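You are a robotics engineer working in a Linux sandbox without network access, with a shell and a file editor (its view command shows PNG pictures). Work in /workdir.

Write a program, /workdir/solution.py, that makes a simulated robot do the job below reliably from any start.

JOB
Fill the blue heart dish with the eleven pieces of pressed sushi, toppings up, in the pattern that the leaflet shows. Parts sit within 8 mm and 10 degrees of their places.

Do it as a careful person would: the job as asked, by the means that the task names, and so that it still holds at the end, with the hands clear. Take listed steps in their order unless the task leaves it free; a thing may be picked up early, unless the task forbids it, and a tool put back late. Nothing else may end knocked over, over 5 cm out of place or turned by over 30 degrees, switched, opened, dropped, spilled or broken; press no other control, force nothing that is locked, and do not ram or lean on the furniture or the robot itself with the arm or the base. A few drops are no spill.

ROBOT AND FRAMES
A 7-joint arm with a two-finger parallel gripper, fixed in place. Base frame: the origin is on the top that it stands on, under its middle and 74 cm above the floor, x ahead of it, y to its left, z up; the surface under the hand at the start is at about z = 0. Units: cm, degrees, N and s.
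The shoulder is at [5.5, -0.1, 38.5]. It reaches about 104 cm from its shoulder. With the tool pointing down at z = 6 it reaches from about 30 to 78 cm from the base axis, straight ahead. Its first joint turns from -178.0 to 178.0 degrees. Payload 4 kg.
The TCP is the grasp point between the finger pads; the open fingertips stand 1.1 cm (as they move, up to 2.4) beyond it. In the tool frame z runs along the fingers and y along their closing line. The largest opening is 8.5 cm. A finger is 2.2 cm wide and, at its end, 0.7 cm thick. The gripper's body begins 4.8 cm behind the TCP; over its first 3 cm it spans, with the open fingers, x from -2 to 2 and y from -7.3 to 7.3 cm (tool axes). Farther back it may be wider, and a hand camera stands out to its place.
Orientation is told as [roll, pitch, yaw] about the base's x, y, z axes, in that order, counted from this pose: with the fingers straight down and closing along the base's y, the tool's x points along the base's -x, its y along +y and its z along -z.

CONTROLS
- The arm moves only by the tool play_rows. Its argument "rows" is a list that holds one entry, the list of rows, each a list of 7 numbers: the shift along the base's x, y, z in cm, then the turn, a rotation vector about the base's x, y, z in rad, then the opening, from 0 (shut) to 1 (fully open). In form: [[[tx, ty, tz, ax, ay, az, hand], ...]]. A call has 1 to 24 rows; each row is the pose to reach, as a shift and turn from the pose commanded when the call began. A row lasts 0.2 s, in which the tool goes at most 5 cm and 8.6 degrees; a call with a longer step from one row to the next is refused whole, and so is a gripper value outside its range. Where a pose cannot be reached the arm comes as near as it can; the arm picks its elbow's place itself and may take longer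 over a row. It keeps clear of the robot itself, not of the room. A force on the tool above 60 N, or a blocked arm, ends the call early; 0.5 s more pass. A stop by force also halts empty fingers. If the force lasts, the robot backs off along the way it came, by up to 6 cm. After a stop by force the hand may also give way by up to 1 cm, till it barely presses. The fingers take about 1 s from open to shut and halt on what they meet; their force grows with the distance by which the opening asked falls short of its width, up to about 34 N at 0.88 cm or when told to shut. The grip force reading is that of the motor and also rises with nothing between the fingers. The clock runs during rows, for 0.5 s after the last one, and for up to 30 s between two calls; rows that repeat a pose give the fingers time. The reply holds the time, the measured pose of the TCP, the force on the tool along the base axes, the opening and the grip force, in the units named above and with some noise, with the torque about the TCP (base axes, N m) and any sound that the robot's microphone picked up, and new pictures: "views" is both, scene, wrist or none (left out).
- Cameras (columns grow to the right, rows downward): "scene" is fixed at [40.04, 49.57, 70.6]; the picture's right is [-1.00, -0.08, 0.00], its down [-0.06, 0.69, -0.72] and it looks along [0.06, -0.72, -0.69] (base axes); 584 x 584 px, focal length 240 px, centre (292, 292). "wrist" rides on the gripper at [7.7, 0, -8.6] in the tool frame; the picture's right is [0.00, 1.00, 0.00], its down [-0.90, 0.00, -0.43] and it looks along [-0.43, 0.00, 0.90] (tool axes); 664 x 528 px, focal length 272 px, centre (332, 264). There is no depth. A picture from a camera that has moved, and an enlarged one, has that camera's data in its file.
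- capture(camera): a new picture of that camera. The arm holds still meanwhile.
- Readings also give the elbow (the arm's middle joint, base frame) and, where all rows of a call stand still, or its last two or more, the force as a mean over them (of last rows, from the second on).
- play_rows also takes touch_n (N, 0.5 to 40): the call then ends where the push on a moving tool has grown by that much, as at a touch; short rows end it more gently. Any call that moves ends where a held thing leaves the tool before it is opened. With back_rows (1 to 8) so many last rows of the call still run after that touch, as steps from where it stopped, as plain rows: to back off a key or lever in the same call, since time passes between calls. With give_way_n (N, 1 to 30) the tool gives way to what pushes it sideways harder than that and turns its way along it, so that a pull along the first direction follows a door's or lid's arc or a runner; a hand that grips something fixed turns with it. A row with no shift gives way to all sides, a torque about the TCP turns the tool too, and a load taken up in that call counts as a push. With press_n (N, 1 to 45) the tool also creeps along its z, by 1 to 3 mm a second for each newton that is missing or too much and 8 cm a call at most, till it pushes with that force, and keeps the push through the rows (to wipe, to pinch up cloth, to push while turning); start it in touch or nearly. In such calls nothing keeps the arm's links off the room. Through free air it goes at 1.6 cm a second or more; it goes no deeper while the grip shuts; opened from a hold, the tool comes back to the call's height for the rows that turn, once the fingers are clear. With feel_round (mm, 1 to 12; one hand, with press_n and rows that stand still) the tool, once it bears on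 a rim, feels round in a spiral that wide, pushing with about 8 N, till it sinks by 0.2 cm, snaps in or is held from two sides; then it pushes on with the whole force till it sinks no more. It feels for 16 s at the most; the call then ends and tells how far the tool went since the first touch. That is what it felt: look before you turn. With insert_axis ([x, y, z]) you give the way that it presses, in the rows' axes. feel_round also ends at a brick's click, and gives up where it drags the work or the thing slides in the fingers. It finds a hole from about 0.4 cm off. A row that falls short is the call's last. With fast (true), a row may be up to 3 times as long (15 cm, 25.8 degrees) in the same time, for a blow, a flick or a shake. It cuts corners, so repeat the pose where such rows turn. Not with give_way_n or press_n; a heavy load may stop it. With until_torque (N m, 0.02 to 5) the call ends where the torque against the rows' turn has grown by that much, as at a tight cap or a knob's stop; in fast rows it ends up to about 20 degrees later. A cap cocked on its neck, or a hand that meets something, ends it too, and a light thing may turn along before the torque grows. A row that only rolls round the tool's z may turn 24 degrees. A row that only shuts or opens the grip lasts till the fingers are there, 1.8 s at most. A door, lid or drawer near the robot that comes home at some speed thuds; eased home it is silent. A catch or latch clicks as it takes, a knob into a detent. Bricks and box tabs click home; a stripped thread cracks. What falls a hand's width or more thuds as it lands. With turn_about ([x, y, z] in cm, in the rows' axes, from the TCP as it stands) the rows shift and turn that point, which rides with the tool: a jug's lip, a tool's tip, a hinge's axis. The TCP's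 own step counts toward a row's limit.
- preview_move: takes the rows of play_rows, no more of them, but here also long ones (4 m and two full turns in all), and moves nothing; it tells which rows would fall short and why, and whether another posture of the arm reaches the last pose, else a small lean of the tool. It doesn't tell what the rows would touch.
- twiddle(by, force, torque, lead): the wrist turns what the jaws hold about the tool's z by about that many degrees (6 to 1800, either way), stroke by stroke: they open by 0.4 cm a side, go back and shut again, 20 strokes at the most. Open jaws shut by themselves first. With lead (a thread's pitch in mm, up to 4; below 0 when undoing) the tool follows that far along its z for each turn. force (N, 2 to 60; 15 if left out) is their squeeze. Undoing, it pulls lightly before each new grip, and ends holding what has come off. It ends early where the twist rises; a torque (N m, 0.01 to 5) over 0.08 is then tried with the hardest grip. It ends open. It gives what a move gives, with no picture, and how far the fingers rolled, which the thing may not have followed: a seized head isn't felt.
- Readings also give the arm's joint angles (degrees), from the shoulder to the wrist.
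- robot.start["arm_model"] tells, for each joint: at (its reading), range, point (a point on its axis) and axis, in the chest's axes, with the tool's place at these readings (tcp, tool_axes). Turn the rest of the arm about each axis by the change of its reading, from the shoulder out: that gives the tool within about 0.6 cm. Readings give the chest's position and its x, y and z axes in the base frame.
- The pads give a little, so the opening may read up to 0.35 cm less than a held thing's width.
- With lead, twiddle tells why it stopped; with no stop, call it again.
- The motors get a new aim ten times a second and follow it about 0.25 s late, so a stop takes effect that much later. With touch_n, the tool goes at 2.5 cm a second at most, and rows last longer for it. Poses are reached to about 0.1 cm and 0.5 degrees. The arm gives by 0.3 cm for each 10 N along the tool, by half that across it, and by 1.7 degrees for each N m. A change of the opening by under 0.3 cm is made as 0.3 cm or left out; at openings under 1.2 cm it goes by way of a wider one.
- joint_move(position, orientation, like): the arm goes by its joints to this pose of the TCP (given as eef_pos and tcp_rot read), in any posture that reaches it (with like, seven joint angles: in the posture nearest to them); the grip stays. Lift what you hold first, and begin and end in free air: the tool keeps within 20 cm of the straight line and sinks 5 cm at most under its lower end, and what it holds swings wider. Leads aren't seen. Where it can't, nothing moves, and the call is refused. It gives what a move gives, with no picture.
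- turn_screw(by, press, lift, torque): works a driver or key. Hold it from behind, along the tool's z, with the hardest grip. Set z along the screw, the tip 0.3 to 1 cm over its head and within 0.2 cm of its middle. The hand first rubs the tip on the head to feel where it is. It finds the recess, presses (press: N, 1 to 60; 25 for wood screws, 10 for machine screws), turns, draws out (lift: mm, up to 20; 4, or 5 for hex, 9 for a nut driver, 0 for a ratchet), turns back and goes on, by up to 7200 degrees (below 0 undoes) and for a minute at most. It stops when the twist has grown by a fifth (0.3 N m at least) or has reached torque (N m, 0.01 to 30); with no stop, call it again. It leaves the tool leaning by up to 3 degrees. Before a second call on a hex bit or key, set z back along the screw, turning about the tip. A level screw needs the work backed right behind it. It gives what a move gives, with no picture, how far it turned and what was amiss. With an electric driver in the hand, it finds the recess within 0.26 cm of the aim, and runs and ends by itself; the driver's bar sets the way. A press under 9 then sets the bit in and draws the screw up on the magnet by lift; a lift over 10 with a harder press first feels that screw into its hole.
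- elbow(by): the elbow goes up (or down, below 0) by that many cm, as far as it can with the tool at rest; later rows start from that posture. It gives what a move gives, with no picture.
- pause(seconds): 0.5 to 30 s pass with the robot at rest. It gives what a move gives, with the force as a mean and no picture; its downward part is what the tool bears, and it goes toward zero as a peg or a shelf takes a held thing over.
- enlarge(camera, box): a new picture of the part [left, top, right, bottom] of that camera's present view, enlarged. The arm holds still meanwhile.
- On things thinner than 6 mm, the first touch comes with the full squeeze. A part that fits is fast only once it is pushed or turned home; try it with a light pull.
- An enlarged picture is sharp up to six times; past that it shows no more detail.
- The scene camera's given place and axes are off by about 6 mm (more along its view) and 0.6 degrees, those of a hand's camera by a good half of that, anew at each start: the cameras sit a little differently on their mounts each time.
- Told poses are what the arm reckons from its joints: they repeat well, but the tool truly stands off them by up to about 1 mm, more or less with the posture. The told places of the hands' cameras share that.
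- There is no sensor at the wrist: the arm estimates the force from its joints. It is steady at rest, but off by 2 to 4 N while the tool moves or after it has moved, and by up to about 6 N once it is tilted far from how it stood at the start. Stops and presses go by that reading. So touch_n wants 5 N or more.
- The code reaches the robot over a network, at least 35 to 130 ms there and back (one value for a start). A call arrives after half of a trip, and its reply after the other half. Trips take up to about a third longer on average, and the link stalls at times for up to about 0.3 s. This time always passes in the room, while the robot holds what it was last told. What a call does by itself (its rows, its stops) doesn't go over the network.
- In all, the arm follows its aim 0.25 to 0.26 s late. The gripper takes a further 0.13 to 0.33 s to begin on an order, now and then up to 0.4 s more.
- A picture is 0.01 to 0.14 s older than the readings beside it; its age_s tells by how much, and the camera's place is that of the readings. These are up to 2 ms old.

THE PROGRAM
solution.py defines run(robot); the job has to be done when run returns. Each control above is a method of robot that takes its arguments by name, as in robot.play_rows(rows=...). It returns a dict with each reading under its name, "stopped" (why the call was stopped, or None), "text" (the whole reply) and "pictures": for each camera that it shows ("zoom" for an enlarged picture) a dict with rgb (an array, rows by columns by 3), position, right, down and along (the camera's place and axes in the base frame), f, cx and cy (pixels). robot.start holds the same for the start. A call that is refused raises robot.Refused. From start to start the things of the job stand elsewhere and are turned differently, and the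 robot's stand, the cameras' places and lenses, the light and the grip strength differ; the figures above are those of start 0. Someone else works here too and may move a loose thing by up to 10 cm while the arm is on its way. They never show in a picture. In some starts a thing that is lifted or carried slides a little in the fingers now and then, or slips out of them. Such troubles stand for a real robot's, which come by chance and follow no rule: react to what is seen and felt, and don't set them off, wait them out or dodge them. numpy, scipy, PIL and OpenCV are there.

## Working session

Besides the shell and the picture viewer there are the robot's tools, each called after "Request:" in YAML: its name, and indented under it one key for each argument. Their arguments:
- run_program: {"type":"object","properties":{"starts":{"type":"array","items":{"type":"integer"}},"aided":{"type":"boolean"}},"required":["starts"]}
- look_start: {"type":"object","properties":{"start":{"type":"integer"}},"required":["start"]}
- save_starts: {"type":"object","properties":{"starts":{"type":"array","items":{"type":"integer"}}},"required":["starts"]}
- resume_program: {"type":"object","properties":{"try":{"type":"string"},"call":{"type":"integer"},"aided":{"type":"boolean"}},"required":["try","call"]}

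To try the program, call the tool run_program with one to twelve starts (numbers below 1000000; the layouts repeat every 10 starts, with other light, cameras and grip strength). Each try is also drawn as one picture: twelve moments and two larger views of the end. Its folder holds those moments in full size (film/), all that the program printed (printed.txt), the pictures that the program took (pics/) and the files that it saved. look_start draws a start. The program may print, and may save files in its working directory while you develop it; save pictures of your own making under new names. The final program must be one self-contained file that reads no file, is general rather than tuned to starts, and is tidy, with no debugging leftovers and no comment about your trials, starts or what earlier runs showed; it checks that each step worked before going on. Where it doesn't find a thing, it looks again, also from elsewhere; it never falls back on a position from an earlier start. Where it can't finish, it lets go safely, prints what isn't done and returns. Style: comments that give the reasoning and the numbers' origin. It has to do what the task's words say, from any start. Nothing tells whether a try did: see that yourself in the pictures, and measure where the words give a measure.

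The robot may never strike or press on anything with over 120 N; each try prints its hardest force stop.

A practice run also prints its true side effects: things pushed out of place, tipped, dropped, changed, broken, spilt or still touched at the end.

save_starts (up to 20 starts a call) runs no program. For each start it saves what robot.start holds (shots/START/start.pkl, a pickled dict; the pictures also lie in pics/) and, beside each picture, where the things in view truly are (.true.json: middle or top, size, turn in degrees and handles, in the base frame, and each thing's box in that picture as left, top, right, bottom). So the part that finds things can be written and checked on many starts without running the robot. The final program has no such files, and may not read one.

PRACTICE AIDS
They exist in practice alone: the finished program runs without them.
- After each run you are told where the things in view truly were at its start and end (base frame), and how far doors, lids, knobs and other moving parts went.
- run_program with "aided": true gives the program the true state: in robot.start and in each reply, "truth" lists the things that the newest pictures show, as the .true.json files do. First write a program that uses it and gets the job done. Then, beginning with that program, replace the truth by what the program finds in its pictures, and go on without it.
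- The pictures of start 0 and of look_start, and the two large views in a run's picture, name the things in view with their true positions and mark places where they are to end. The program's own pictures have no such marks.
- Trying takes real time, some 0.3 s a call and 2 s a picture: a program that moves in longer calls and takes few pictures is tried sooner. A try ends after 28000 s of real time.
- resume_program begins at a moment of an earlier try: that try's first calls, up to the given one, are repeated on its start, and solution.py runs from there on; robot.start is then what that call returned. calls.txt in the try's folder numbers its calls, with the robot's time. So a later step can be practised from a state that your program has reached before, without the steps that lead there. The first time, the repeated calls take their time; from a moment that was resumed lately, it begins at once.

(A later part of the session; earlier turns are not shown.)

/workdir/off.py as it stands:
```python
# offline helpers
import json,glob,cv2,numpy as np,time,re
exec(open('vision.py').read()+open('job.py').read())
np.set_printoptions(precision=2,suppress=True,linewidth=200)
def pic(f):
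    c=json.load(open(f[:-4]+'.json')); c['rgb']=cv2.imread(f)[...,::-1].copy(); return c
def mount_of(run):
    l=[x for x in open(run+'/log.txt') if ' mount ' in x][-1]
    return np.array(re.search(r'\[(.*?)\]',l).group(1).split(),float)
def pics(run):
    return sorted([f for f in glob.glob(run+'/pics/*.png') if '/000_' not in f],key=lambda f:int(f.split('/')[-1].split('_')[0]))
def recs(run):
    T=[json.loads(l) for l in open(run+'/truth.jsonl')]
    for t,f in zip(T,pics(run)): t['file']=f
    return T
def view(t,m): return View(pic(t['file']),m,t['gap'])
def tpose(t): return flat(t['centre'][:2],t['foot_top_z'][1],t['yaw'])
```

```bash
cd /workdir && ls && cat build.sh && wc -l vision.py job.py debug.py drops.py off.py && cat vision.py
```

```text
aided.py
an.py
armlib.py
base.py
build.sh
data.py
debug.py
devlib.py
draw.py
drops.py
ev.sh
ev1.py
ev2.py
ev3.py
ev4.py
ev5.py
exp.py
geo1.py
job.py
m.png
m0.png
m1.png
mont.py
mounts.pkl
off.py
pics
runs
shots
solution.py
start0
sumlog.sh
t1.py
t2.py
t3.py
t4.py
t5.py
t6.py
t7.py
t8.py
vision.py
x.npy
cd /workdir
if [ "$1" = dev ]; then cat vision.py job.py debug.py > solution.py; else cat vision.py job.py | grep -v 'self\.dbg' > solution.py; fi
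python3 -c "import ast;ast.parse(open('solution.py').read())"
  306 vision.py
  571 job.py
   84 debug.py
   44 drops.py
   17 off.py
 1022 total
from collections import namedtuple
from itertools import chain, combinations, product

import cv2
import numpy as np
from scipy.ndimage import gaussian_filter1d, maximum_filter
from scipy.optimize import least_squares, minimize
from scipy.spatial.transform import Rotation

# ---------------------------------------------------------------- the things

# Sizes of the pieces, the dish and the trays, all of which stand on the table at z = 0.
HEIGHT, SLAB, BEVEL = 2.3, 0.6, 0.12     # a piece, the topping on it, the topping's rounded top edge
RIM_Z, FLOOR_Z, TRAY_Z = 2.1, 0.8, 0.4
SHAPE = dict(salmon="fan", tuna="fan", cucumber="bar", radish="square", egg="square", nori="square")
PERIOD = dict(fan=360, bar=180, square=90, dish=360)      # turn after which a shape looks the same

# The toppings' hue (degrees), least saturation and range of brightness. Glare adds white, which
# takes saturation away but leaves the hue.
LOOKS = dict(tuna=(-25, 8, 0.12, 0.4, 1.0), salmon=(8, 45, 0.06, 0.5, 1.0), egg=(36, 66, 0.06, 0.55, 1.0),
             cucumber=(58, 130, 0.1, 0.3, 1.0), radish=(-95, -16, 0.05, 0.35, 1.0), nori=(25, 215, 0.0, 0.0, 0.55))


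def unit(deg):
    return np.stack([np.cos(np.radians(deg)), np.sin(np.radians(deg))], -1)


def wrap(deg, period=360):
    return (deg + period / 2) % period - period / 2


def turn(v, deg):
    c, s = unit(deg)
    return np.asarray(v, float) @ np.array([[c, s], [-s, c]])


def flat(xy, z, yaw):
    """A pose is x, y, z of a thing's top face, its yaw, and its tilts about the base's x and y."""
    return np.array([xy[0], xy[1], z, yaw, 0.0, 0.0])


def place(points, pose):
    """Points of a thing (z = 0 on its top face) in the base frame."""
    local = np.c_[turn(points[:, :2], pose[3]), points[:, 2]]
    return pose[:3] + Rotation.from_rotvec([pose[4], pose[5], 0], degrees=True).apply(local)


# Points along a top edge, their outward normals, and what sort of edge each lies on.
Outline = namedtuple("Outline", "points normals sort")
FREE, SUNK, RIM, SEAM = range(4)  # a piece in the open or between others, the dish, topping on rice


def trace(line, step, sort):
    """Even samples along a closed counter-clockwise line."""
    line = np.vstack([line, line[:1]])
    way = np.r_[0, np.cumsum(np.linalg.norm(np.diff(line, axis=0), axis=1))]
    at = np.linspace(0, way[-1], int(way[-1] / step), endpoint=False)
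    points = np.stack([np.interp(at, way, line[:, 0]), np.interp(at, way, line[:, 1]), 0 * at], 1)
    along = np.roll(points, -1, 0) - np.roll(points, 1, 0)
    normals = np.cross(along / np.linalg.norm(along, axis=1, keepdims=True), [0, 0, 1])
    return Outline(points, normals, np.full(len(at), sort))


def rounded(core):
    """A piece is a convex core grown by its corner radius, 0.49."""
    out = unit(np.arange(0.5, 360))
    return trace(core[np.argmax(out @ core.T, 1)] + 0.49 * out, 0.15, FREE)


# The heart is a 9.9 square (3 x 3 cells of 3.3) with half discs on its +x and +y sides. Its frame
# sits in the square's middle. The rim's outer edge runs 0.57 outside of that figure.
CELL, LOBE = 3.3, 4.95
LOBE_EDGE = [LOBE, 0] + (LOBE + 0.57) * unit(np.linspace(-90, 84.2, 90))
CORNERS = np.array([[1, 1], [-1, 1], [-1, -1], [1, -1]])
OUTLINE = dict(
    square=rounded(CORNERS * [1.05, 1.05]),        # 3.1 x 3.1
    bar=rounded(CORNERS * [2.7, 1.05]),          # 6.4 x 3.1
    # A quarter disc in a 4.7 box, the apex towards -x, -y.
    fan=rounded(np.vstack([[-1.85, -1.85], -2.45 + 4.35 * unit(np.linspace(7.9, 82.1, 40))])),
    dish=trace(np.vstack([[-LOBE - 0.57] * 2, LOBE_EDGE, LOBE_EDGE[::-1, ::-1]]), 0.25, RIM))


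def sunk(shape):
    return OUTLINE[shape]._replace(sort=OUTLINE[shape].sort * 0 + SUNK)


def depth_in(shape, pose, xy):
    """How far points lie inside a piece's footprint; below 0 outside of it."""
    points, normals, _ = OUTLINE[shape]
    local = turn(xy - pose[:2], -pose[3])
    return np.min((points * normals).sum(1) - local @ normals[:, :2].T, -1)


# ---------------------------------------------------------------- seeing

CAMERA_AT = np.array([7.7, 0.0, -8.6])           # the wrist camera and its axes in the tool frame
CAMERA_AXES = np.array([[0, 1, 0], [-0.903, 0, -0.43], [-0.43, 0, 0.903]])
PAD_HALF = 1.1                                   # half a finger's width


def fingertip(gap):
    """How far the tips stand beyond the TCP: they swing on 5.67 cm links, 1.1 when fully open."""
    return np.sqrt(5.67 ** 2 - (gap / 2 - 0.55) ** 2) - 3.22


def lookup(image, pixels):
    return cv2.remap(image, pixels.astype(np.float32), None, cv2.INTER_LINEAR, borderMode=cv2.BORDER_REPLICATE)


class View:
    """A wrist picture. mount is the camera's shift (cm) and turn (degrees) from its told place."""

    def __init__(self, picture, mount, gap):
        self.rgb = np.asarray(picture["rgb"], np.float32) / 255
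        self.lab = cv2.cvtColor(self.rgb, cv2.COLOR_RGB2Lab)
        self.f, self.centre = picture["f"], np.array([picture["cx"], picture["cy"]]) - 0.5
        self.eye = np.array(picture["position"], float)
        self.axes = np.array([picture["right"], picture["down"], picture["along"]])
        self.mount, self.gap = mount, gap

    def project(self, points, mount=None):
        mount = self.mount if mount is None else mount
        q = (points - self.eye) @ self.axes.T - mount[:3]
        q = q + np.cross(np.radians(mount[3:]), q)
        return self.centre + self.f * q[..., :2] / np.maximum(q[..., 2:], 1e-3)

    def inside(self, pixels):
        return ((pixels > 1) & (pixels < np.array(self.rgb.shape[1::-1]) - 2)).all(-1)

    def shows(self, points, blockers=()):
        """Which points are in the picture, and behind neither the gripper nor a (shape, pose)."""
        seen = self.inside(self.project(points))
        eye = CAMERA_AT + self.mount[:3] @ CAMERA_AXES
        ray = CAMERA_AT + (points - self.eye) @ self.axes.T @ CAMERA_AXES - eye
        for x in (PAD_HALF, 0, -PAD_HALF):       # where the ray passes the fingers
            share = (x - eye[0]) / np.minimum(ray[..., 0], -1e-6)
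            beside = np.abs(eye[1] + share * ray[..., 1]) - self.gap / 2
            back = fingertip(self.gap) + 0.1 - (eye[2] + share * ray[..., 2])
            finger = (beside > 0.1) & (back > 0) & (beside < 1.0 + 0.9 * back)
            seen &= (share > 1) | ~(finger | (back > 5))
        for shape, pose in blockers:
            for z in pose[2] - np.array([BEVEL, HEIGHT / 2, HEIGHT]):
                share = (self.eye[2] - z) / (self.eye[2] - points[..., 2:])
                passing = self.eye[:2] + share * (points[..., :2] - self.eye[:2])
                seen &= (share[..., 0] > 0.99) | (depth_in(shape, pose, passing) < -0.05)
        return seen

    def coloured_like(self, kind, pose, burnt=False):
        """Whether the top at a pose has that topping's colour; with burnt, an overexposed one passes."""
        points = OUTLINE[SHAPE[kind]].points
        middle = points.mean(0)
        inner = np.vstack([middle + k * (points - middle) for k in (0.3, 0.55, 0.8)])
        rgb = lookup(self.rgb, self.project(place(inner, pose))[None])[0]
        value = np.percentile(rgb.max(1), 25)
        mean = rgb[rgb.max(1) <= max(value, 0.97)].mean(0)       # burnt-out pixels have a false hue
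        hue, saturation, _ = cv2.cvtColor(mean[None, None], cv2.COLOR_RGB2HSV)[0, 0]
        self.dbg = (wrap(hue - 80) + 80, saturation, value)
        low, high, least, darkest, brightest = LOOKS[kind]
        hue_fits = (hue - low) % 360 <= high - low or (kind == "nori" and saturation < 0.08)
        return darkest <= value <= brightest and (hue_fits and saturation >= least or burnt and value > 0.97)

    def search(self, shape, middle, half, z, least=0.4):
        """Scores and poses within half of middle where the shape's outline shows at height z, the best first.

        The picture is redrawn as seen from straight above. Each edge there counts alike, whatever
        its contrast, as a vector at twice its angle: so edges along the outline add to the score,
        edges across it take away, and stripes and wood grain cancel out."""
        points, normals, _ = OUTLINE[shape]
        cell, step = (0.22, 3) if shape == "dish" else (0.16 if half < 20 else 0.2, 6)
        r = int(np.linalg.norm(points, axis=1).max() / cell) + 1
        ticks = np.arange(-int(half / cell) - r, int(half / cell) + r + 1) * cell
        grid = np.stack([*np.meshgrid(middle[0] + ticks, middle[1] + ticks), np.full((len(ticks),) * 2, z)], -1)
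        blur = max(0.5, 0.5 * cell * self.f / (self.eye[2] - z))
        top = lookup(cv2.GaussianBlur(self.lab, (0, 0), blur), self.project(grid))
        if shape == "dish":
            top = 2 * np.clip(6 - top[..., 2], 0, 22)            # blueness alone
        gx, gy = (np.atleast_3d(cv2.Sobel(top, -1, k, 1 - k)) / 8 for k in (1, 0))
        field = np.stack([(gx * gx - gy * gy).sum(2), 2 * (gx * gy).sum(2)], -1)
        field *= (self.shows(grid) / (np.linalg.norm(field, axis=2) + 2.5 ** 2))[..., None]
        field = cv2.GaussianBlur(field, (0, 0), 0.8)
        yaws, scores = np.arange(0, PERIOD[shape], step), []
        for yaw in yaws:
            stamp = np.zeros((2 * r + 1, 2 * r + 1, 2), np.float32)
            cols, rows = (np.round(turn(points[:, :2], yaw) / cell).astype(int) + r).T
            angles = np.degrees(np.arctan2(normals[:, 1], normals[:, 0])) + yaw
            np.add.at(stamp, (rows, cols), unit(2 * angles) / len(points))
            scores.append(cv2.matchTemplate(field, stamp, cv2.TM_CCORR))
        best, which = np.max(scores, 0), np.argmax(scores, 0)
        peaks = np.argwhere((best == maximum_filter(best, 9)) & (best > least))
        peaks = sorted(peaks, key=lambda p: -best[p[0], p[1]])
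        return [(best[i, j], flat(grid[i + r, j + r], z, yaws[which[i, j]])) for i, j in peaks]


ACROSS = np.arange(-100, 101) * 0.01             # offsets at which an edge is sought


class Edges:
    """The edges that a view shows near an outline, as a strength at each offset from each point."""

    def __init__(self, view, outline, pose, blockers):
        points, normals, sort = outline
        top = place(points, pose)
        up = place(points + [0, 0, 1], pose) - top
        facing = ((place(points + normals, pose) - top) * (view.eye - top)).sum(1)
        facing /= np.maximum((up * (view.eye - top)).sum(1), 1e-3)
        # Where a side face is turned to the camera, the colour ends at the foot of that face: for a
        # piece at the seam with the rice, for the dish in its own shadow, which is of no use.
        sort = np.where((sort == FREE) & (facing > 0), SEAM, sort)
        points = points - np.outer(np.choose(sort, [BEVEL, BEVEL, 0, SLAB]), [0, 0, 1])
        seen = view.shows(place(points, pose), blockers) & ((sort != RIM) | (facing < 0.03))
        self.view, self.points = view, points[seen]
        self.dbg = np.nonzero(seen)[0], sort[seen]
        self.strength = np.zeros((seen.sum(), len(ACROSS)))
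        self.at = view.project(place(self.points, pose))
        along = view.project(place(self.points + 0.01 * np.cross([0, 0, 1], normals[seen]), pose)) - self.at
        along /= np.linalg.norm(along, axis=1, keepdims=True)
        self.across = turn(along, 90)
        self.scale = view.f / ((pose[:3] - view.eye) @ view.axes[2])         # pixels per cm
        if not seen.any():
            return
        grid = self.at[:, None] + self.scale * ACROSS[:, None] * self.across[:, None]
        profile = np.mean([lookup(view.lab, grid + self.scale * k * along[:, None])
                           for k in np.linspace(-0.06, 0.06, 5)], 0)
        blur = max(0.025, 0.8 / self.scale) / 0.01
        profile = np.dstack([profile, np.linalg.norm(profile[..., 1:], axis=2)])
        light, red, yellow, chroma = np.moveaxis(gaussian_filter1d(profile, blur, axis=1, order=1) * blur, 2, 0)
        # Any change of colour may be a piece's edge. But rice is paler than each topping, and at the
        # rim blue gives way to the table's yellow: that tells these edges from others beside them.
        change = np.sqrt(light ** 2 + red ** 2 + yellow ** 2)
        slope = np.choose(sort[seen][:, None], [change, change, 2 * yellow, 0.4 * light - 0.7 * chroma]).clip(0)
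        peak = (slope == maximum_filter(slope, (1, 5))) & view.inside(grid)
        self.strength = peak * slope ** 2 / (slope ** 2 + 2.0 ** 2)          # grain stays under 2 Lab units

    def offsets(self, pose, mount=None):
        return ((self.view.project(place(self.points, pose), mount) - self.at) * self.across).sum(1) / self.scale

    def support(self, pose):
        """The share of the outline that has an edge right on it. A scrap of outline proves little."""
        return match(self.strength, self.offsets(pose), max(0.06, 1.3 / self.scale))[2].sum() / max(len(self.points), 40)


def match(strength, offsets, width):
    """For each point: the offset of the edge within about width of it, its weight, and its nearness."""
    weight = strength * np.exp(-0.5 * ((ACROSS - offsets[:, None]) / width) ** 2)
    total = weight.sum(1)
    return weight @ ACROSS / (total + 1e-9), total / (total + 0.15), weight.max(1, initial=0)


GUESSES = np.random.default_rng(0).uniform(-2, 2, (4000, 6))


def snap(views, outline, pose, spread, blockers=()):
    """Fits an outline to the edges in the views; returns its pose and its least support in a view.

    spread says how far the pose may be off: one figure for each entry, or rows of directions.
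    Guesses within twice that pick the right edges, and least squares on those edges does the rest."""
    free = np.diag(spread)[np.nonzero(spread)[0]] if np.ndim(spread) == 1 else np.asarray(spread)
    moved = np.zeros(len(free))
    for widths in ((0.1, 0.08, 0.06, 0.05, 0.04, 0.04), (0.05, 0.04, 0.04)):
        sets = [Edges(view, outline, pose, blockers) for view in views]
        slopes = np.vstack([np.stack([e.offsets(pose + 0.01 * d) / 0.01 for d in free], 1) for e in sets])
        strength = np.vstack([e.strength for e in sets])
        if len(strength) < 10:
            return pose, 0.0
        starts = np.zeros((1, len(free)))
        if not moved.any():
            wide = gaussian_filter1d(maximum_filter(strength, (1, 11)), 5, axis=1)
            guesses = GUESSES[:, :len(free)]
            cells = np.clip(np.round(guesses @ slopes.T / 0.01).astype(int) + len(ACROSS) // 2, 0, len(ACROSS) - 1)
            merit = wide[np.arange(len(wide)), cells].mean(1) - 0.004 * (guesses ** 2).sum(1)
            starts = guesses[np.argsort(-merit)[:6]]
        results = []
        for x in starts:
            for width in widths:
                target, weight, near = match(strength, slopes @ x, width)
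                weighted = slopes.T * weight / (4 * width) ** 2      # neighbouring points share their errors
                x = np.linalg.solve(np.eye(len(x)) + weighted @ slopes, weighted @ target - moved)
            results.append((near.mean() - 0.004 * x @ x, x))
        x = max(results, key=lambda result: result[0])[1]
        pose, moved = pose + x @ free, moved + x
    return pose, min(e.support(pose) for e in sets)


def fit_mount(views, dish):
    """The camera mount and the dish's pose that make all views of the dish agree, and the worst misfit."""
    found = []
    for view in views:
        for _, start in view.search("dish", dish[:2], 1.5, RIM_Z)[:1]:
            own, support = snap([view], OUTLINE["dish"], start, [0.25, 0.25, 0.5, 1.5, 0.3, 0.3])
            edges = Edges(view, OUTLINE["dish"], own, ())
            target, weight, _ = match(edges.strength, edges.offsets(own), 0.04)
            if support > 0.7 and len(weight) > 80:
                found.append((edges, target, np.sqrt(weight / weight.sum())))

    def misfits(x, chosen):
        return [(e.offsets(flat(x, RIM_Z, x[2]), x[3:]) - target) * weight for e, target, weight in chosen]

    def fit(chosen):
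        # A view is good to some 0.015 cm; the mount is off by some 0.4 cm and 0.4 degrees.
        x = least_squares(lambda x: np.concatenate([m / 0.015 for m in misfits(x, chosen)] + [x[3:] / 0.4]),
                          np.r_[dish[[0, 1, 3]], np.zeros(6)]).x
        return x[3:], flat(x, RIM_Z, x[2]), max(map(np.linalg.norm, misfits(x, chosen)))

    # Glare on the rim can spoil a view, so one may be left out; but all of them count if they agree.
    fits = [fit(chosen) for count in (len(views), len(views) - 1) for chosen in combinations(found, count)]
    return min(fits, key=lambda result: max(result[2], 0.03), default=(None, None, np.inf))
```

```bash
cd /workdir && cat job.py
```

```text
# ---------------------------------------------------------------- moving

# A tool pose is x, y, z of the TCP, the heading of the camera's side, and the pitch about the
# closing line, which leans the wrist towards that heading.
FULL_GAP = 8.5
AXIS = np.array([6.0, 0.0])      # where the first joint's axis meets the table
WRIST_BACK, WRIST_LEAST = 31.0, 24.8     # the wrist lies this far behind the TCP, and folds no nearer to AXIS
HIGH = 32.0                      # a TCP this high clears the leaflet (26.5)


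class GiveUp(Exception):
    """The job cannot go on."""


def azimuth(xy):
    return np.degrees(np.arctan2(xy[1] - AXIS[1], xy[0] - AXIS[0]))


def tool_axes(tool):
    return Rotation.from_euler("ZY", tool[3:], degrees=True).as_matrix() * [1, -1, -1]


def wrist_from_axis(tool):
    return tool[:2] + WRIST_BACK * np.sin(np.radians(tool[4])) * unit(tool[3]) - AXIS


def in_reach(tool):
    """The pose, moved outwards as far as the wrist needs it."""
    wrist = wrist_from_axis(tool)
    return tool + [*(wrist * max(0, WRIST_LEAST / np.linalg.norm(wrist) - 1)), 0, 0, 0]


def at_height(tool, z):
    return np.array([*tool[:2], z, *tool[3:]])


def drawn_back(tool, rise):
    """The pose moved back along the fingers until it is that much higher."""
    along = tool_axes(tool)[:, 2]
    return np.array([*(tool[:3] + along * rise / along[2]), *tool[3:]])


class Arm:
    """Keeps track of the commanded pose, since rows count from that and not from the measured one."""

    def __init__(self, robot):
        self.robot, self.reply = robot, robot.start
        self.gap, self.mount = FULL_GAP, np.zeros(6)
        # The last joint tells how the hand is wound up, which the orientation alone does not.
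        self.tool = np.array([0, 0, 0, azimuth(robot.start["eef_pos"]) + robot.start["joint angles"][6], 0.0])
        self.take_measured_pose()

    def take_measured_pose(self):
        self.axes = Rotation.from_euler("xyz", self.reply["tcp_rot"], degrees=True).as_matrix() * [-1, 1, -1]
        heading = np.degrees(np.arctan2(self.axes[0, 1], -self.axes[1, 1]))
        self.tool = np.array([*self.reply["eef_pos"], self.tool[3] + wrap(heading - self.tool[3]),
                              -np.degrees(np.arcsin(self.axes[2, 0]))])

    def row(self, tool):
        return [*(tool[:3] - self.tool[:3]), *Rotation.from_matrix(tool_axes(tool) @ self.axes.T).as_rotvec(),
                self.gap / FULL_GAP]

    def path(self, goals, step, turn_step):
        """Poses on straight lines through the goals, each with the number of goals passed by then."""
        path, start = [], self.tool
        for number, goal in enumerate(goals):
            way = goal - start
            count = int(max(np.linalg.norm(way[:3]) / step, np.linalg.norm(way[3:]) / turn_step)) + 1
            path += [(in_reach(start + way * k / count), number) for k in range(1, count)] + [(goal, number + 1)]
            start = goal
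        return path[:24]

    def reaches(self, *goals):
        """Whether the arm can go to these poses in turn, over the top, without meeting its own stand."""
        ways = [tool for goal in goals for tool in (drawn_back(goal, 9), goal, drawn_back(goal, 9))]
        return "would fall short" not in self.robot.preview_move(rows=[[self.row(t) for t, _ in self.path(ways, 20, 60)]])

    def go(self, *goals, gap=None, step=4.0, **options):
        """Moves through the goals, step cm a row. False if something is in the way."""
        self.gap = self.gap if gap is None else gap
        goals, stops = list(goals), 0
        while goals and stops < 6:
            path = self.path(goals, step, 8)
            self.reply = self.robot.play_rows(rows=[[self.row(tool) for tool, _ in path]], **options)
            stopped = self.reply["stopped"]
            if not stopped and np.linalg.norm(self.reply["eef_pos"] - path[-1][0][:3]) < 0.5:
                self.tool, self.axes = path[-1][0], tool_axes(path[-1][0])
                goals = goals[path[-1][1]:]
                continue
            self.take_measured_pose()
            # With so light a grip a reported loss may be none; the next picture decides.
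            if stopped and "left the tool" not in str(stopped):
                return False
            reached = min(path, key=lambda p: np.linalg.norm(p[0] - self.tool))[1]
            goals, stops = goals[min(reached, len(goals) - 1):], stops + 1
            if not stopped and self.tool[2] > 6:         # fell short at the robot's own stand: go round it
                goals.insert(0, self.tool + [*(1.5 * unit(azimuth(self.tool))), 0, 0, 0])
        return not goals

    def travel(self, goal, z, **options):
        """Goes to the goal no lower than z: first up, then across, then down."""
        z = max(z, min(self.tool[2], goal[2]))
        ways = [at_height(self.tool, z)] * int(self.tool[2] < z) + [at_height(goal, z)] * int(goal[2] < z)
        for _ in range(2):
            if self.go(*ways, goal, **options):
                return
            ways = [at_height(self.tool, z + 3), at_height(goal, z + 3)]
        raise GiveUp(f"the arm is stopped on its way ({self.reply['stopped']})")

    def grip(self, gap):
        """Sets the opening with the arm at rest; the motor's force, as a mean since it is noisy."""
        self.go(self.tool, gap=gap)
        return np.mean([self.reply["grasp_force"]] + [self.robot.pause(seconds=0.5)["grasp_force"] for _ in range(2)])

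    def look(self, point=None, half=0.0):
        """The wrist picture: all of it, or enlarged to half cm around a point."""
        if point is None:
            return View(self.robot.capture(camera="wrist")["pictures"]["wrist"], self.mount, self.gap)
        lens = self.robot.start["pictures"]["wrist"]
        size = np.array(lens["rgb"].shape[1::-1])
        q = CAMERA_AXES @ ((point - self.tool[:3]) @ self.axes - CAMERA_AT)
        radius = np.minimum(lens["f"] * half / q[2] * size / size[1], size / 2)
        middle = np.clip([lens["cx"], lens["cy"]] + lens["f"] * q[:2] / q[2], radius, size - radius)
        box = [int(v) for v in (*(middle - radius), *(middle + radius))]
        return View(self.robot.enlarge(camera="wrist", box=box)["pictures"]["zoom"], self.mount, self.gap)

    def over(self, xy, z, swing=None):
        """A pose from which the camera looks down on xy. It sees 19 degrees ahead of straight down and
        35 back to the fingers, so it stands 8 ahead. swing is its heading from the radial one."""
        if swing is None:
            swing = np.clip(self.tool[3] - azimuth(self.tool), -100, 100)
        heading = azimuth(xy) + swing
        back = CAMERA_AT[0] - (z - CAMERA_AT[2] - RIM_Z) * np.tan(np.radians(8))
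        return in_reach(np.array([*(xy - back * unit(heading)), z, heading, 0.0]))


# ---------------------------------------------------------------- planning

# The leaflet's pattern in the dish's frame, in its order: four fans, two bars, five squares.
Slot = namedtuple("Slot", "kind xy yaw")
FAN = LOBE / 2 - 0.025           # a fan's middle from the lobe's: half its box and a 0.1 joint
SLOTS = [Slot("salmon", (LOBE + FAN, -FAN), -90), Slot("salmon", (-FAN, LOBE + FAN), 90),
         Slot("tuna", (LOBE + FAN, FAN), 0), Slot("tuna", (FAN, LOBE + FAN), 0),
         Slot("cucumber", (CELL / 2, -CELL), 0), Slot("cucumber", (-CELL, CELL / 2), 90),
         Slot("radish", (-CELL, -CELL), 0), Slot("nori", (0, 0), 0),
         Slot("egg", (CELL, 0), 0), Slot("egg", (0, CELL), 0), Slot("radish", (CELL, CELL), 0)]
TOP_Z = FLOOR_Z + HEIGHT
WALL = LOBE + 0.29               # the rim's inner edge from a lobe's middle

# Where a shape is gripped, its width there, and the headings that close on it so. A fan is taken
# from its apex to the middle of its arc, for its weight lies on that line.
Hold = namedtuple("Hold", "at width sides")
HOLD = dict(fan=Hold((-0.61, -0.61), 4.5, (135, -45)), bar=Hold((0, 0), 3.1, (0, 180)),
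            square=Hold((0, 0), 3.1, (0, 90, 180, 270)))
# Closed further than 1 mm under a thing's width the jaws may press with 20 N, and rice dents from
# 7 N on. 1 mm gives about 1 N, under which a heavy piece creeps down a little while it is carried.
SQUEEZE = 0.1
PLAY = 1.0                       # the jaws open this much wider than the piece
CARRY_TIPS = TOP_Z + HEIGHT + 0.3        # even a piece hanging from the very tips clears the others

Grasp = namedtuple("Grasp", "cost side pitch depth spin")
TOO_HARD = 40                    # a grasp's cost from which on it is not tried


def in_dish(dish, local):
    """A pose in the dish's frame, in the base frame."""
    return flat(dish[:2] + turn(local[:2], dish[3]), local[2], dish[3] + local[3])


def wall_room(xy):
    """How far points of the dish's frame lie inside its wall."""
    x, y = xy[..., 0], xy[..., 1]
    return np.maximum(*(np.minimum(a + WALL, WALL - np.hypot(np.maximum(a - LOBE, 0), b)) for a, b in ((x, y), (y, x))))


def best_place(number, filled):
    """The pose in the dish that shares a slot's spare room evenly between the wall, the pieces that
    are there and those still to come; and the narrowest gap to the wall or a piece that is there."""
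    slot = SLOTS[number]
    points = turn(OUTLINE[SHAPE[slot.kind]].points[:, :2], slot.yaw)
    others = {k: filled.get(k, flat(s.xy, TOP_Z, s.yaw)) for k, s in enumerate(SLOTS) if k != number}

    def gaps(xy, among):
        return np.array([wall_room(xy + points).min()]
                        + [-depth_in(SHAPE[SLOTS[k].kind], others[k], xy + points).max() for k in among])

    xy = minimize(lambda xy: np.exp(-gaps(xy, others) / 0.1).sum(), slot.xy, method="Nelder-Mead",
                  options=dict(initial_simplex=slot.xy + 0.1 * CORNERS[:3], xatol=0.005, fatol=1e-3)).x
    return flat(xy, TOP_Z, slot.yaw), gaps(xy, [k for k in others if k in filled]).min()


def tool_for(shape, pose, side, pitch, depth):
    """The tool pose that holds a piece with the fingertips depth under its top."""
    middle = pose[:2] + turn(HOLD[shape].at, pose[3])
    heading = azimuth(middle) + wrap(pose[3] + side - azimuth(middle))
    tips = np.array([*(middle - depth / 2 * np.tan(np.radians(pitch)) * unit(heading)), pose[2] - depth, heading, pitch])
    return tips - [*(tool_axes(tips)[:, 2] * fingertip(HOLD[shape].width)), 0, 0]


def dip(pitch):
    """How far a pitched fingertip's corner reaches under its middle."""
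    return PAD_HALF * abs(np.sin(np.radians(pitch)))


def strain(tool):
    """The cost of a pose: a wrist too near the base, a wound-up hand, the camera towards the robot."""
    swing, reach = abs(tool[3] - azimuth(tool)), np.linalg.norm(tool[:2] - AXIS)
    return (100 * max(0, WRIST_LEAST - np.linalg.norm(wrist_from_axis(tool))) + (swing / 90) ** 4
            + 100 * (swing > 168) + 0.1 * max(0, swing - 50) * max(0, 24 - reach))


# ---------------------------------------------------------------- the job

# Places to look round from (distance from AXIS, azimuth). The first five overlap so that all
# within easy reach is seen twice; the others serve when something is still missing.
STATIONS = [(33, a) for a in (-75, -50, -25, 0, 25)] + [(50, a) for a in (35, 15, -5, -25, -50, -75)] \
    + [(33, a) for a in (-100, -62, -37, -12, 12, 50, 75)]
SURE = 0.7                       # the support of a true outline; chance edges give less


class Job:
    def __init__(self, robot):
        self.arm = Arm(robot)
        self.dish = None
        self.filled = {}                 # slot number: pose in the dish's frame
        self.loose = {kind: [] for kind in SHAPE}        # poses of the pieces still to be fetched
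        self.vacated = []                # places on the trays that pieces have left
        self.home = None                 # the tool pose at which the piece in the hand was picked
        self.squeeze = SQUEEZE

    # -- what stands where

    def placed(self):
        return [(SHAPE[SLOTS[k].kind], in_dish(self.dish, local)) for k, local in self.filled.items()]

    def known(self):
        return self.placed() + [(SHAPE[kind], pose) for kind, poses in self.loose.items() for pose in poses]

    def is_known(self, pose, margin=1.0):
        """Whether a pose lies in a known piece, or within margin of it."""
        return any(depth_in(shape, p, pose[:2]) > -margin and abs(pose[2] - p[2]) < 1.5 for shape, p in self.known())

    def wanted(self, kind):
        """The free slots for a kind of piece."""
        return [k for k, slot in enumerate(SLOTS) if slot.kind == kind and k not in self.filled]

    def lowest_tips(self, shape, pose, side):
        """How far down the open fingers can go beside a piece: to just over what lies under them."""
        inner = HOLD[shape].width / 2
        feet = np.array([[x, s * y] for x in np.linspace(-PAD_HALF, PAD_HALF, 5) for s in (-1, 1)
                         for y in np.linspace(inner, inner + PLAY / 2 + 0.9, 4)])
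        feet = pose[:2] + turn(HOLD[shape].at + turn(feet, side), pose[3])
        tops = [p[2] for s, p in self.known() if np.linalg.norm(p[:2] - pose[:2]) > 1 and depth_in(s, p, feet).max() > -0.2]
        room = wall_room(turn(feet - self.dish[:2], -self.dish[3]))
        return max(tops + [RIM_Z * ((room < 0.25) & (room > -0.6)).any(), FLOOR_Z]) + 0.13

    def stations(self, near):
        """Pictures from high up, one after another: the five main ones first, or those nearest a place."""
        arm = self.arm
        spots = [AXIS + r * unit(a) for r, a in STATIONS]
        if near is not None:
            spots.sort(key=lambda xy: np.linalg.norm(xy - near))
        elif azimuth(arm.tool) > STATIONS[2][1]:
            spots[:5] = spots[4::-1]
        swing = 90 if arm.tool[3] > azimuth(arm.tool) else -90       # the picture's long side lies radially
        for xy in spots:
            arm.travel(arm.over(xy, HIGH, swing), HIGH, gap=FULL_GAP, step=4.5)
            yield arm.look()

    def find_dish(self, near=None):
        """Looks round until two views agree on the dish, as they do not on its picture in the leaflet."""
        views, sightings = [], []
        for view in self.stations(near):
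            views.append(view)
            for _, start in view.search("dish", view.eye[:2], 22, RIM_Z)[:1]:
                pose, support = snap([view], OUTLINE["dish"], start, [0.25, 0.25, 0.5, 1.5, 0, 0])
                if support > 0.55:
                    sightings.append(start)
            for a, b in combinations(sightings[::-1], 2):
                if np.linalg.norm(a[:2] - b[:2]) < 2 and abs(wrap(a[3] - b[3])) < 10:
                    self.dish = a
                    return views
        raise GiveUp("the dish is not to be found")

    def calibrate(self):
        """Finds the camera's true mount from the dish, seen from two sides, two heights and aside."""
        arm = self.arm
        for _ in range(3):
            middle, views = self.dish_middle(), []
            swing = 90 if arm.tool[3] > azimuth(arm.tool) else -90
            for aside, z, share in ((9, 28, 1), (-9, 28, 1), (0, 15, 1), (0, 17, 0), (0, 15, -1)):
< truncated lines 294-295 >
...), z)
                views.append(arm.look(middle, 12))
            mount, dish, misfit = fit_mount(views, self.dish)
            if misfit < 0.05:            # more means that the dish was moved meanwhile
                arm.mount[:], self.dish = mount, dish
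                return
            self.find_dish(middle[:2])
        raise GiveUp("the views of the dish do not agree")

    def dish_middle(self):
        return place(np.array([[1.5, 1.5, 0]]), self.dish)[0]

    def survey(self, near=None, views=()):
        """Looks round until each free slot has a piece. A piece counts once two views agree on it
        at a piece's height, which those printed on the upright leaflet never do."""
        sightings = []
        for view in chain(views, self.stations(near)):
            found = [(score, shape, pose) for shape in ("fan", "bar", "square")
                     for score, pose in view.search(shape, view.eye[:2], 33, TRAY_Z + HEIGHT, least=0.62)]
            found.sort(key=lambda f: -f[0])
            for rank, (_, shape, pose) in enumerate(found):
                if self.is_known(pose) or any(depth_in(s, p, pose[:2]) > -1 for _, s, p in found[:rank]):
                    continue
                for kind in [k for k in SHAPE if SHAPE[k] == shape and view.coloured_like(k, pose)]:
                    if len(self.loose[kind]) < len(self.wanted(kind)) and any(
                            k == kind and np.linalg.norm(eye - view.eye) > 6 and np.linalg.norm((p - pose)[:2]) < 0.7
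                            and abs(wrap(p[3] - pose[3], PERIOD[shape])) < 13 for k, p, eye in sightings):
                        self.loose[kind].append(pose)
                    sightings.append((kind, pose, view.eye))
            if all(len(self.loose[kind]) >= len(self.wanted(kind)) for kind in SHAPE):
                return

    def inspect(self):
        """Measures the dish and the pieces in it from above. A slot is filled if its piece shows level in it."""
        arm = self.arm
        for _ in range(4):
            arm.travel(arm.over(self.dish_middle()[:2], 16), 12)
            view = arm.look(self.dish_middle(), 11.5)
            dish, support = snap([view], OUTLINE["dish"], self.dish, [0.25, 0.25, 0, 1.5, 0, 0], self.placed())
            if support > SURE:
                break
            self.find_dish(self.dish[:2])
        else:
            raise GiveUp("the dish does not show clearly")
        self.dish, self.filled = dish, {}
        for number, (kind, xy, yaw) in enumerate(SLOTS):
            start = in_dish(dish, flat(xy, TOP_Z, yaw))
            pose, support = snap([view], sunk(SHAPE[kind]), start, [0.3, 0.3, 0, 4, 0, 0])
            local = flat(turn(pose[:2] - dish[:2], -dish[3]), TOP_Z, pose[3] - dish[3])
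            if support > SURE and view.coloured_like(kind, pose, burnt=True) \
                    and np.linalg.norm(local[:2] - xy) < 0.6 and abs(local[3] - yaw) < 8:
                self.filled[number] = local

    # -- fetching a piece

    def plan(self, shape, pose, target):
        """The grasps that take a piece to a target, the easiest first. The pitch stays, so the piece stays level."""
        grasps = []
        for side, spin in product(HOLD[shape].sides, range(0, 360, PERIOD[shape])):
            end = target + [0, 0, 0, spin, 0, 0]
            # A deep grip is the safer, but where the tips must stay over the neighbours the piece
            # has that much further to drop. Squares are light and hold at less.
            deepest = 1.6 if self.lowest_tips(shape, end, side) < TOP_Z else 1.15 if shape == "square" else 1.35
            room = pose[2] - self.lowest_tips(shape, pose, side)
            for pitch in range(-32, 33, 2):
                depth = min(deepest, room - dip(pitch))
                cost = sum(strain(tool_for(shape, p, side, pitch, depth)) for p in (pose, end))
                cost += abs(pitch) / 2 + 10 * (deepest - depth) + 100 * (depth < 0.6)
                grasps.append(Grasp(cost, side, pitch, depth, spin))
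        return sorted(grasps)

    def try_out(self, shape, pose, target):
        """The easiest grasp for which the arm reaches both ends, or None."""
        for grasp in self.plan(shape, pose, target)[:40]:
            ends = [tool_for(shape, p, *grasp[1:4]) for p in (pose, target + [0, 0, 0, grasp.spin, 0, 0])]
            if grasp.cost < TOO_HARD and self.arm.reaches(*ends):
                return grasp
        return None

    def slot_pose(self, number):
        return in_dish(self.dish, flat(SLOTS[number].xy, TOP_Z, SLOTS[number].yaw))

    def choose(self, numbers):
        """The first of these slots that a piece can be taken to directly, and that piece: the one
        that also leaves the other slot of its kind a good one."""
        options = []
        for number in numbers:
            kind = SLOTS[number].kind
            poses, later = self.loose[kind], [k for k in self.wanted(kind) if k != number]
            for index, pose in enumerate(poses):
                cost = self.plan(SHAPE[kind], pose, self.slot_pose(number))[0].cost
                rest = min((self.plan(SHAPE[kind], p, self.slot_pose(k))[0].cost for k in later for p in poses
                            if p is not pose), default=0)
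                options.append((cost > TOO_HARD, number, cost + rest, index))
        _, number, _, index = min(options)
        return number, self.loose[SLOTS[number].kind].pop(index)

    def stopover(self, number, pose):
        """A free place on a tray, and a turn there, by which a piece can reach its slot in two moves."""
        shape = SHAPE[SLOTS[number].kind]
        stops = [flat(xy, TRAY_Z + HEIGHT, yaw) for xy in self.vacated for yaw in range(0, PERIOD[shape], 30)
                 if not self.is_known(flat(xy, TRAY_Z + HEIGHT, 0), 4.5)]
        costs = [self.plan(shape, pose, stop)[0].cost + self.plan(shape, stop, self.slot_pose(number))[0].cost for stop in stops]
        if min(costs, default=np.inf) > TOO_HARD:
            raise GiveUp(f"the fingers cannot get at a {SLOTS[number].kind} piece")
        return stops[int(np.argmin(costs))]

    def spot(self, view, kind, near, half):
        """The loose piece of that kind that shows nearest to a pose, or None."""
        shape = SHAPE[kind]
        starts = [pose for _, pose in view.search(shape, near[:2], half, near[2], least=0.56)]
        for start in sorted(starts, key=lambda p: np.linalg.norm(p[:2] - near[:2])):
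            if view.coloured_like(kind, start, burnt=half < 3) and not self.is_known(start):
                pose, support = snap([view], OUTLINE[shape], start, [0.15, 0.15, 0.25, 3, 0, 0], self.placed())
                if support > 0.6:
                    return pose
        return None

    def close_in(self, number, pose):
        """Comes to rest just over a piece. Someone may be moving it, so it has to show at the same
        place from further up and from there. Returns its pose, the grasp and any stopover, or None."""
        arm, kind = self.arm, SLOTS[number].kind
        shape = SHAPE[kind]
        for _ in range(6):
            grasp, stop = self.try_out(shape, pose, self.slot_pose(number)), None
            if grasp is None:
                stop = self.stopover(number, pose)
                grasp = self.try_out(shape, pose, stop)
            if grasp is None:
                raise GiveUp(f"the arm cannot get at a {kind} piece")
            arm.travel(drawn_back(tool_for(shape, pose, *grasp[1:4]), 11), 12, gap=HOLD[shape].width + PLAY)
            before, pose = pose, self.spot(arm.look(), kind, pose, 10.5)
            if pose is None:
                return None
            if np.linalg.norm(pose[:2] - before[:2]) > 0.7:
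                continue
            pose[3] = before[3] + wrap(pose[3] - before[3], PERIOD[shape])
            arm.go(drawn_back(tool_for(shape, pose, *grasp[1:4]), 4))
            closer = self.spot(arm.look(pose[:3], 5), kind, pose, 2)
            if closer is not None and np.linalg.norm(closer[:2] - pose[:2]) < 0.4:
                closer[3] = pose[3] + wrap(closer[3] - pose[3], PERIOD[shape])
                return closer, grasp, stop
        return None

    def pick(self, shape, pose, grasp):
        """Closes on the piece until the motor feels it. Returns the depth of the grip, or None."""
        arm, width = self.arm, HOLD[shape].width
        tool = tool_for(shape, pose, *grasp[1:4])
        arm.go(drawn_back(tool, grasp.depth + 0.5), step=2)
        if not arm.go(tool, step=1, touch_n=8):          # a tray's rim, say
            arm.go(arm.tool + [0, 0, 0.4, 0, 0], step=1)
        depth = grasp.depth - (arm.tool[2] - tool[2])
        for _ in range(6 if depth > 0.6 else 0):
            if arm.grip(width - self.squeeze) > 0.35:    # empty jaws read 0.1 N
                self.home = arm.tool
                return depth
            self.squeeze = min(self.squeeze + 0.05, 0.45)
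            arm.go(arm.tool, gap=width + PLAY)           # the jaws make no steps under 0.3
        return None

    # -- setting it in

    def in_hand(self, view, kind, expected, side):
        """The held piece's pose, or None. The pads keep it centred; it mainly slides down, and may turn."""
        shape, ahead, across = SHAPE[kind], unit(self.arm.tool[3]), unit(self.arm.tool[3] + 90)
        points, normals, sort = OUTLINE[shape]
        line = np.r_[unit(side + 90), 0]
        narrowed = points - np.outer((points - [*HOLD[shape].at, 0]) @ line, line) * (1 - self.arm.gap / HOLD[shape].width)
        spread = [[*(0.1 * ahead), 0, 0, 0, 0], [*(0.06 * across), 0, 0, 0, 0], [0, 0, 0.45, 0, 0, 0],
                  [0, 0, 0, 3, 0, 0], [0, 0, 0, 0, *(2 * across)]]
        pose, support = snap([view], Outline(narrowed, normals, sort), expected, spread)
        return pose if support > 0.6 and view.coloured_like(kind, pose, burnt=True) else None

    def dish_under_hand(self, view, held):
        """The dish's pose from what shows of its rim and its pieces, or None if it has been moved."""
        parts = [OUTLINE["dish"]]
        for number, local in self.filled.items():
            points, normals, sort = OUTLINE[SHAPE[SLOTS[number].kind]]
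            parts.append((place(points, local - [0, 0, RIM_Z, 0, 0, 0]), place(normals, local * [0, 0, 0, 1, 0, 0]), sort))
        whole = Outline(*map(np.concatenate, zip(*parts)))
        dish, support = snap([view], whole, self.dish, [0.08, 0.08, 0, 0.3, 0, 0], self.placed() + [held])
        return dish if support > 0.5 else None

    def set_in(self, number, pose, grasp, depth):
        """Carries the held piece to its slot and lets go. False if it is still held, or was lost."""
        arm, kind = self.arm, SLOTS[number].kind
        shape = SHAPE[kind]
        local, _ = best_place(number, self.filled)
        local[3] += grasp.spin
        expected = in_dish(self.dish, local)
        expected[2] = CARRY_TIPS + dip(grasp.pitch) + depth
        hover = tool_for(shape, expected, grasp.side, grasp.pitch, depth)
        arm.go(arm.tool + [0, 0, 1, 0, 0], step=1)
        arm.go(drawn_back(arm.tool, max(0, hover[2] - arm.tool[2])), hover, step=3)
        view = arm.look(expected[:3] + [*(1.5 * unit(hover[3])), 0], 8)
        held = self.in_hand(view, kind, expected - [0, 0, 0.25, 0, 0, 0], grasp.side)
        if held is None:
            return False
        dish = self.dish_under_hand(view, (shape, held))
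        if dish is None:
            return False
        target = in_dish(dish, local)
        twist = target[3] - held[3]
        tips = self.lowest_tips(shape, target, grasp.side)
        down = min(CARRY_TIPS - max(tips, RIM_Z + 0.13), held[2] - TOP_Z - 0.1)
        above = np.array([*(target[:2] + turn(hover[:2] - held[:2], twist)), hover[2] - 0.1, hover[3] + twist, hover[4]])
        arm.go(above, step=1)
        arm.go(at_height(above, hover[2] - down), step=0.6)
        # A piece that has caught on something is pushed up or tilted in the fingers.
        expected = flat(target[:2], held[2] - down, target[3])
        lowered = self.in_hand(arm.look(expected[:3], 5), kind, expected, grasp.side)
        if lowered is None or lowered[2] > expected[2] + 0.3 or np.linalg.norm(lowered[:2] - expected[:2]) > 0.3:
            arm.go(above, step=1)
            return False
        arm.go(arm.tool, arm.tool, gap=HOLD[shape].width + 0.7)
        self.home = None
        arm.go(above, step=1.5)
        return True

    def put_back(self):
        """Sets down whatever is still in the hand where it was picked."""
        if self.home is not None:
            arm, home, self.home = self.arm, self.home, None
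            z = max(arm.tool[2], home[2] + 4.5)
            arm.go(at_height(arm.tool, z), drawn_back(home, z - home[2]), drawn_back(home, 2), step=3)
            arm.go(home + [0, 0, 0.1, 0, 0], step=0.6, touch_n=8)
            arm.go(arm.tool, arm.tool, gap=min(arm.gap + PLAY, FULL_GAP))
            arm.go(drawn_back(home, 9), step=2)

    def fill(self, numbers):
        """One attempt at one of these slots."""
        if not all(self.loose[SLOTS[k].kind] for k in numbers):
            self.survey(self.arm.tool[:2])
        if not any(self.loose[SLOTS[k].kind] for k in numbers):
            raise GiveUp(f"no {SLOTS[numbers[0]].kind} piece is to be found")
        number, pose = self.choose(numbers)
        kind = SLOTS[number].kind
        found = self.close_in(number, pose)
        if found is None:
            return
        pose, grasp, stop = found
        depth = self.pick(SHAPE[kind], pose, grasp)
        if depth is not None and stop is not None:
            pose = stop + [0, 0, 0, grasp.spin, 0, 0]
            self.home = tool_for(SHAPE[kind], pose, grasp.side, grasp.pitch, depth)
        if depth is not None and stop is None and self.set_in(number, pose, grasp, depth):
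            self.squeeze = SQUEEZE
            if pose[2] < TRAY_Z + HEIGHT + 0.2:
                self.vacated.append(pose[:2])
        else:
            self.put_back()
            self.loose[kind].append(pose)
            self.squeeze = min(self.squeeze + 0.03, 0.45)
        self.inspect()

    def work(self):
        views = self.find_dish()
        self.calibrate()
        self.inspect()
        self.survey(views=views)
        for _ in range(3 * len(SLOTS)):
            free = [k for k in range(len(SLOTS)) if k not in self.filled]
            if not free:
                return
            self.fill([k for k in free if SHAPE[SLOTS[k].kind] == SHAPE[SLOTS[free[0]].kind]])


def run(robot):
    job = Job(robot)
    try:
        job.work()
    except (GiveUp, robot.Refused) as reason:
        print("Stopped:", reason)
        job.put_back()
    job.arm.go(at_height(job.arm.tool, max(job.arm.tool[2], 16)))
    missing = [slot.kind for number, slot in enumerate(SLOTS) if number not in job.filled]
    print("Not in place: " + ", ".join(missing) if missing else "All eleven pieces are in place.")
```

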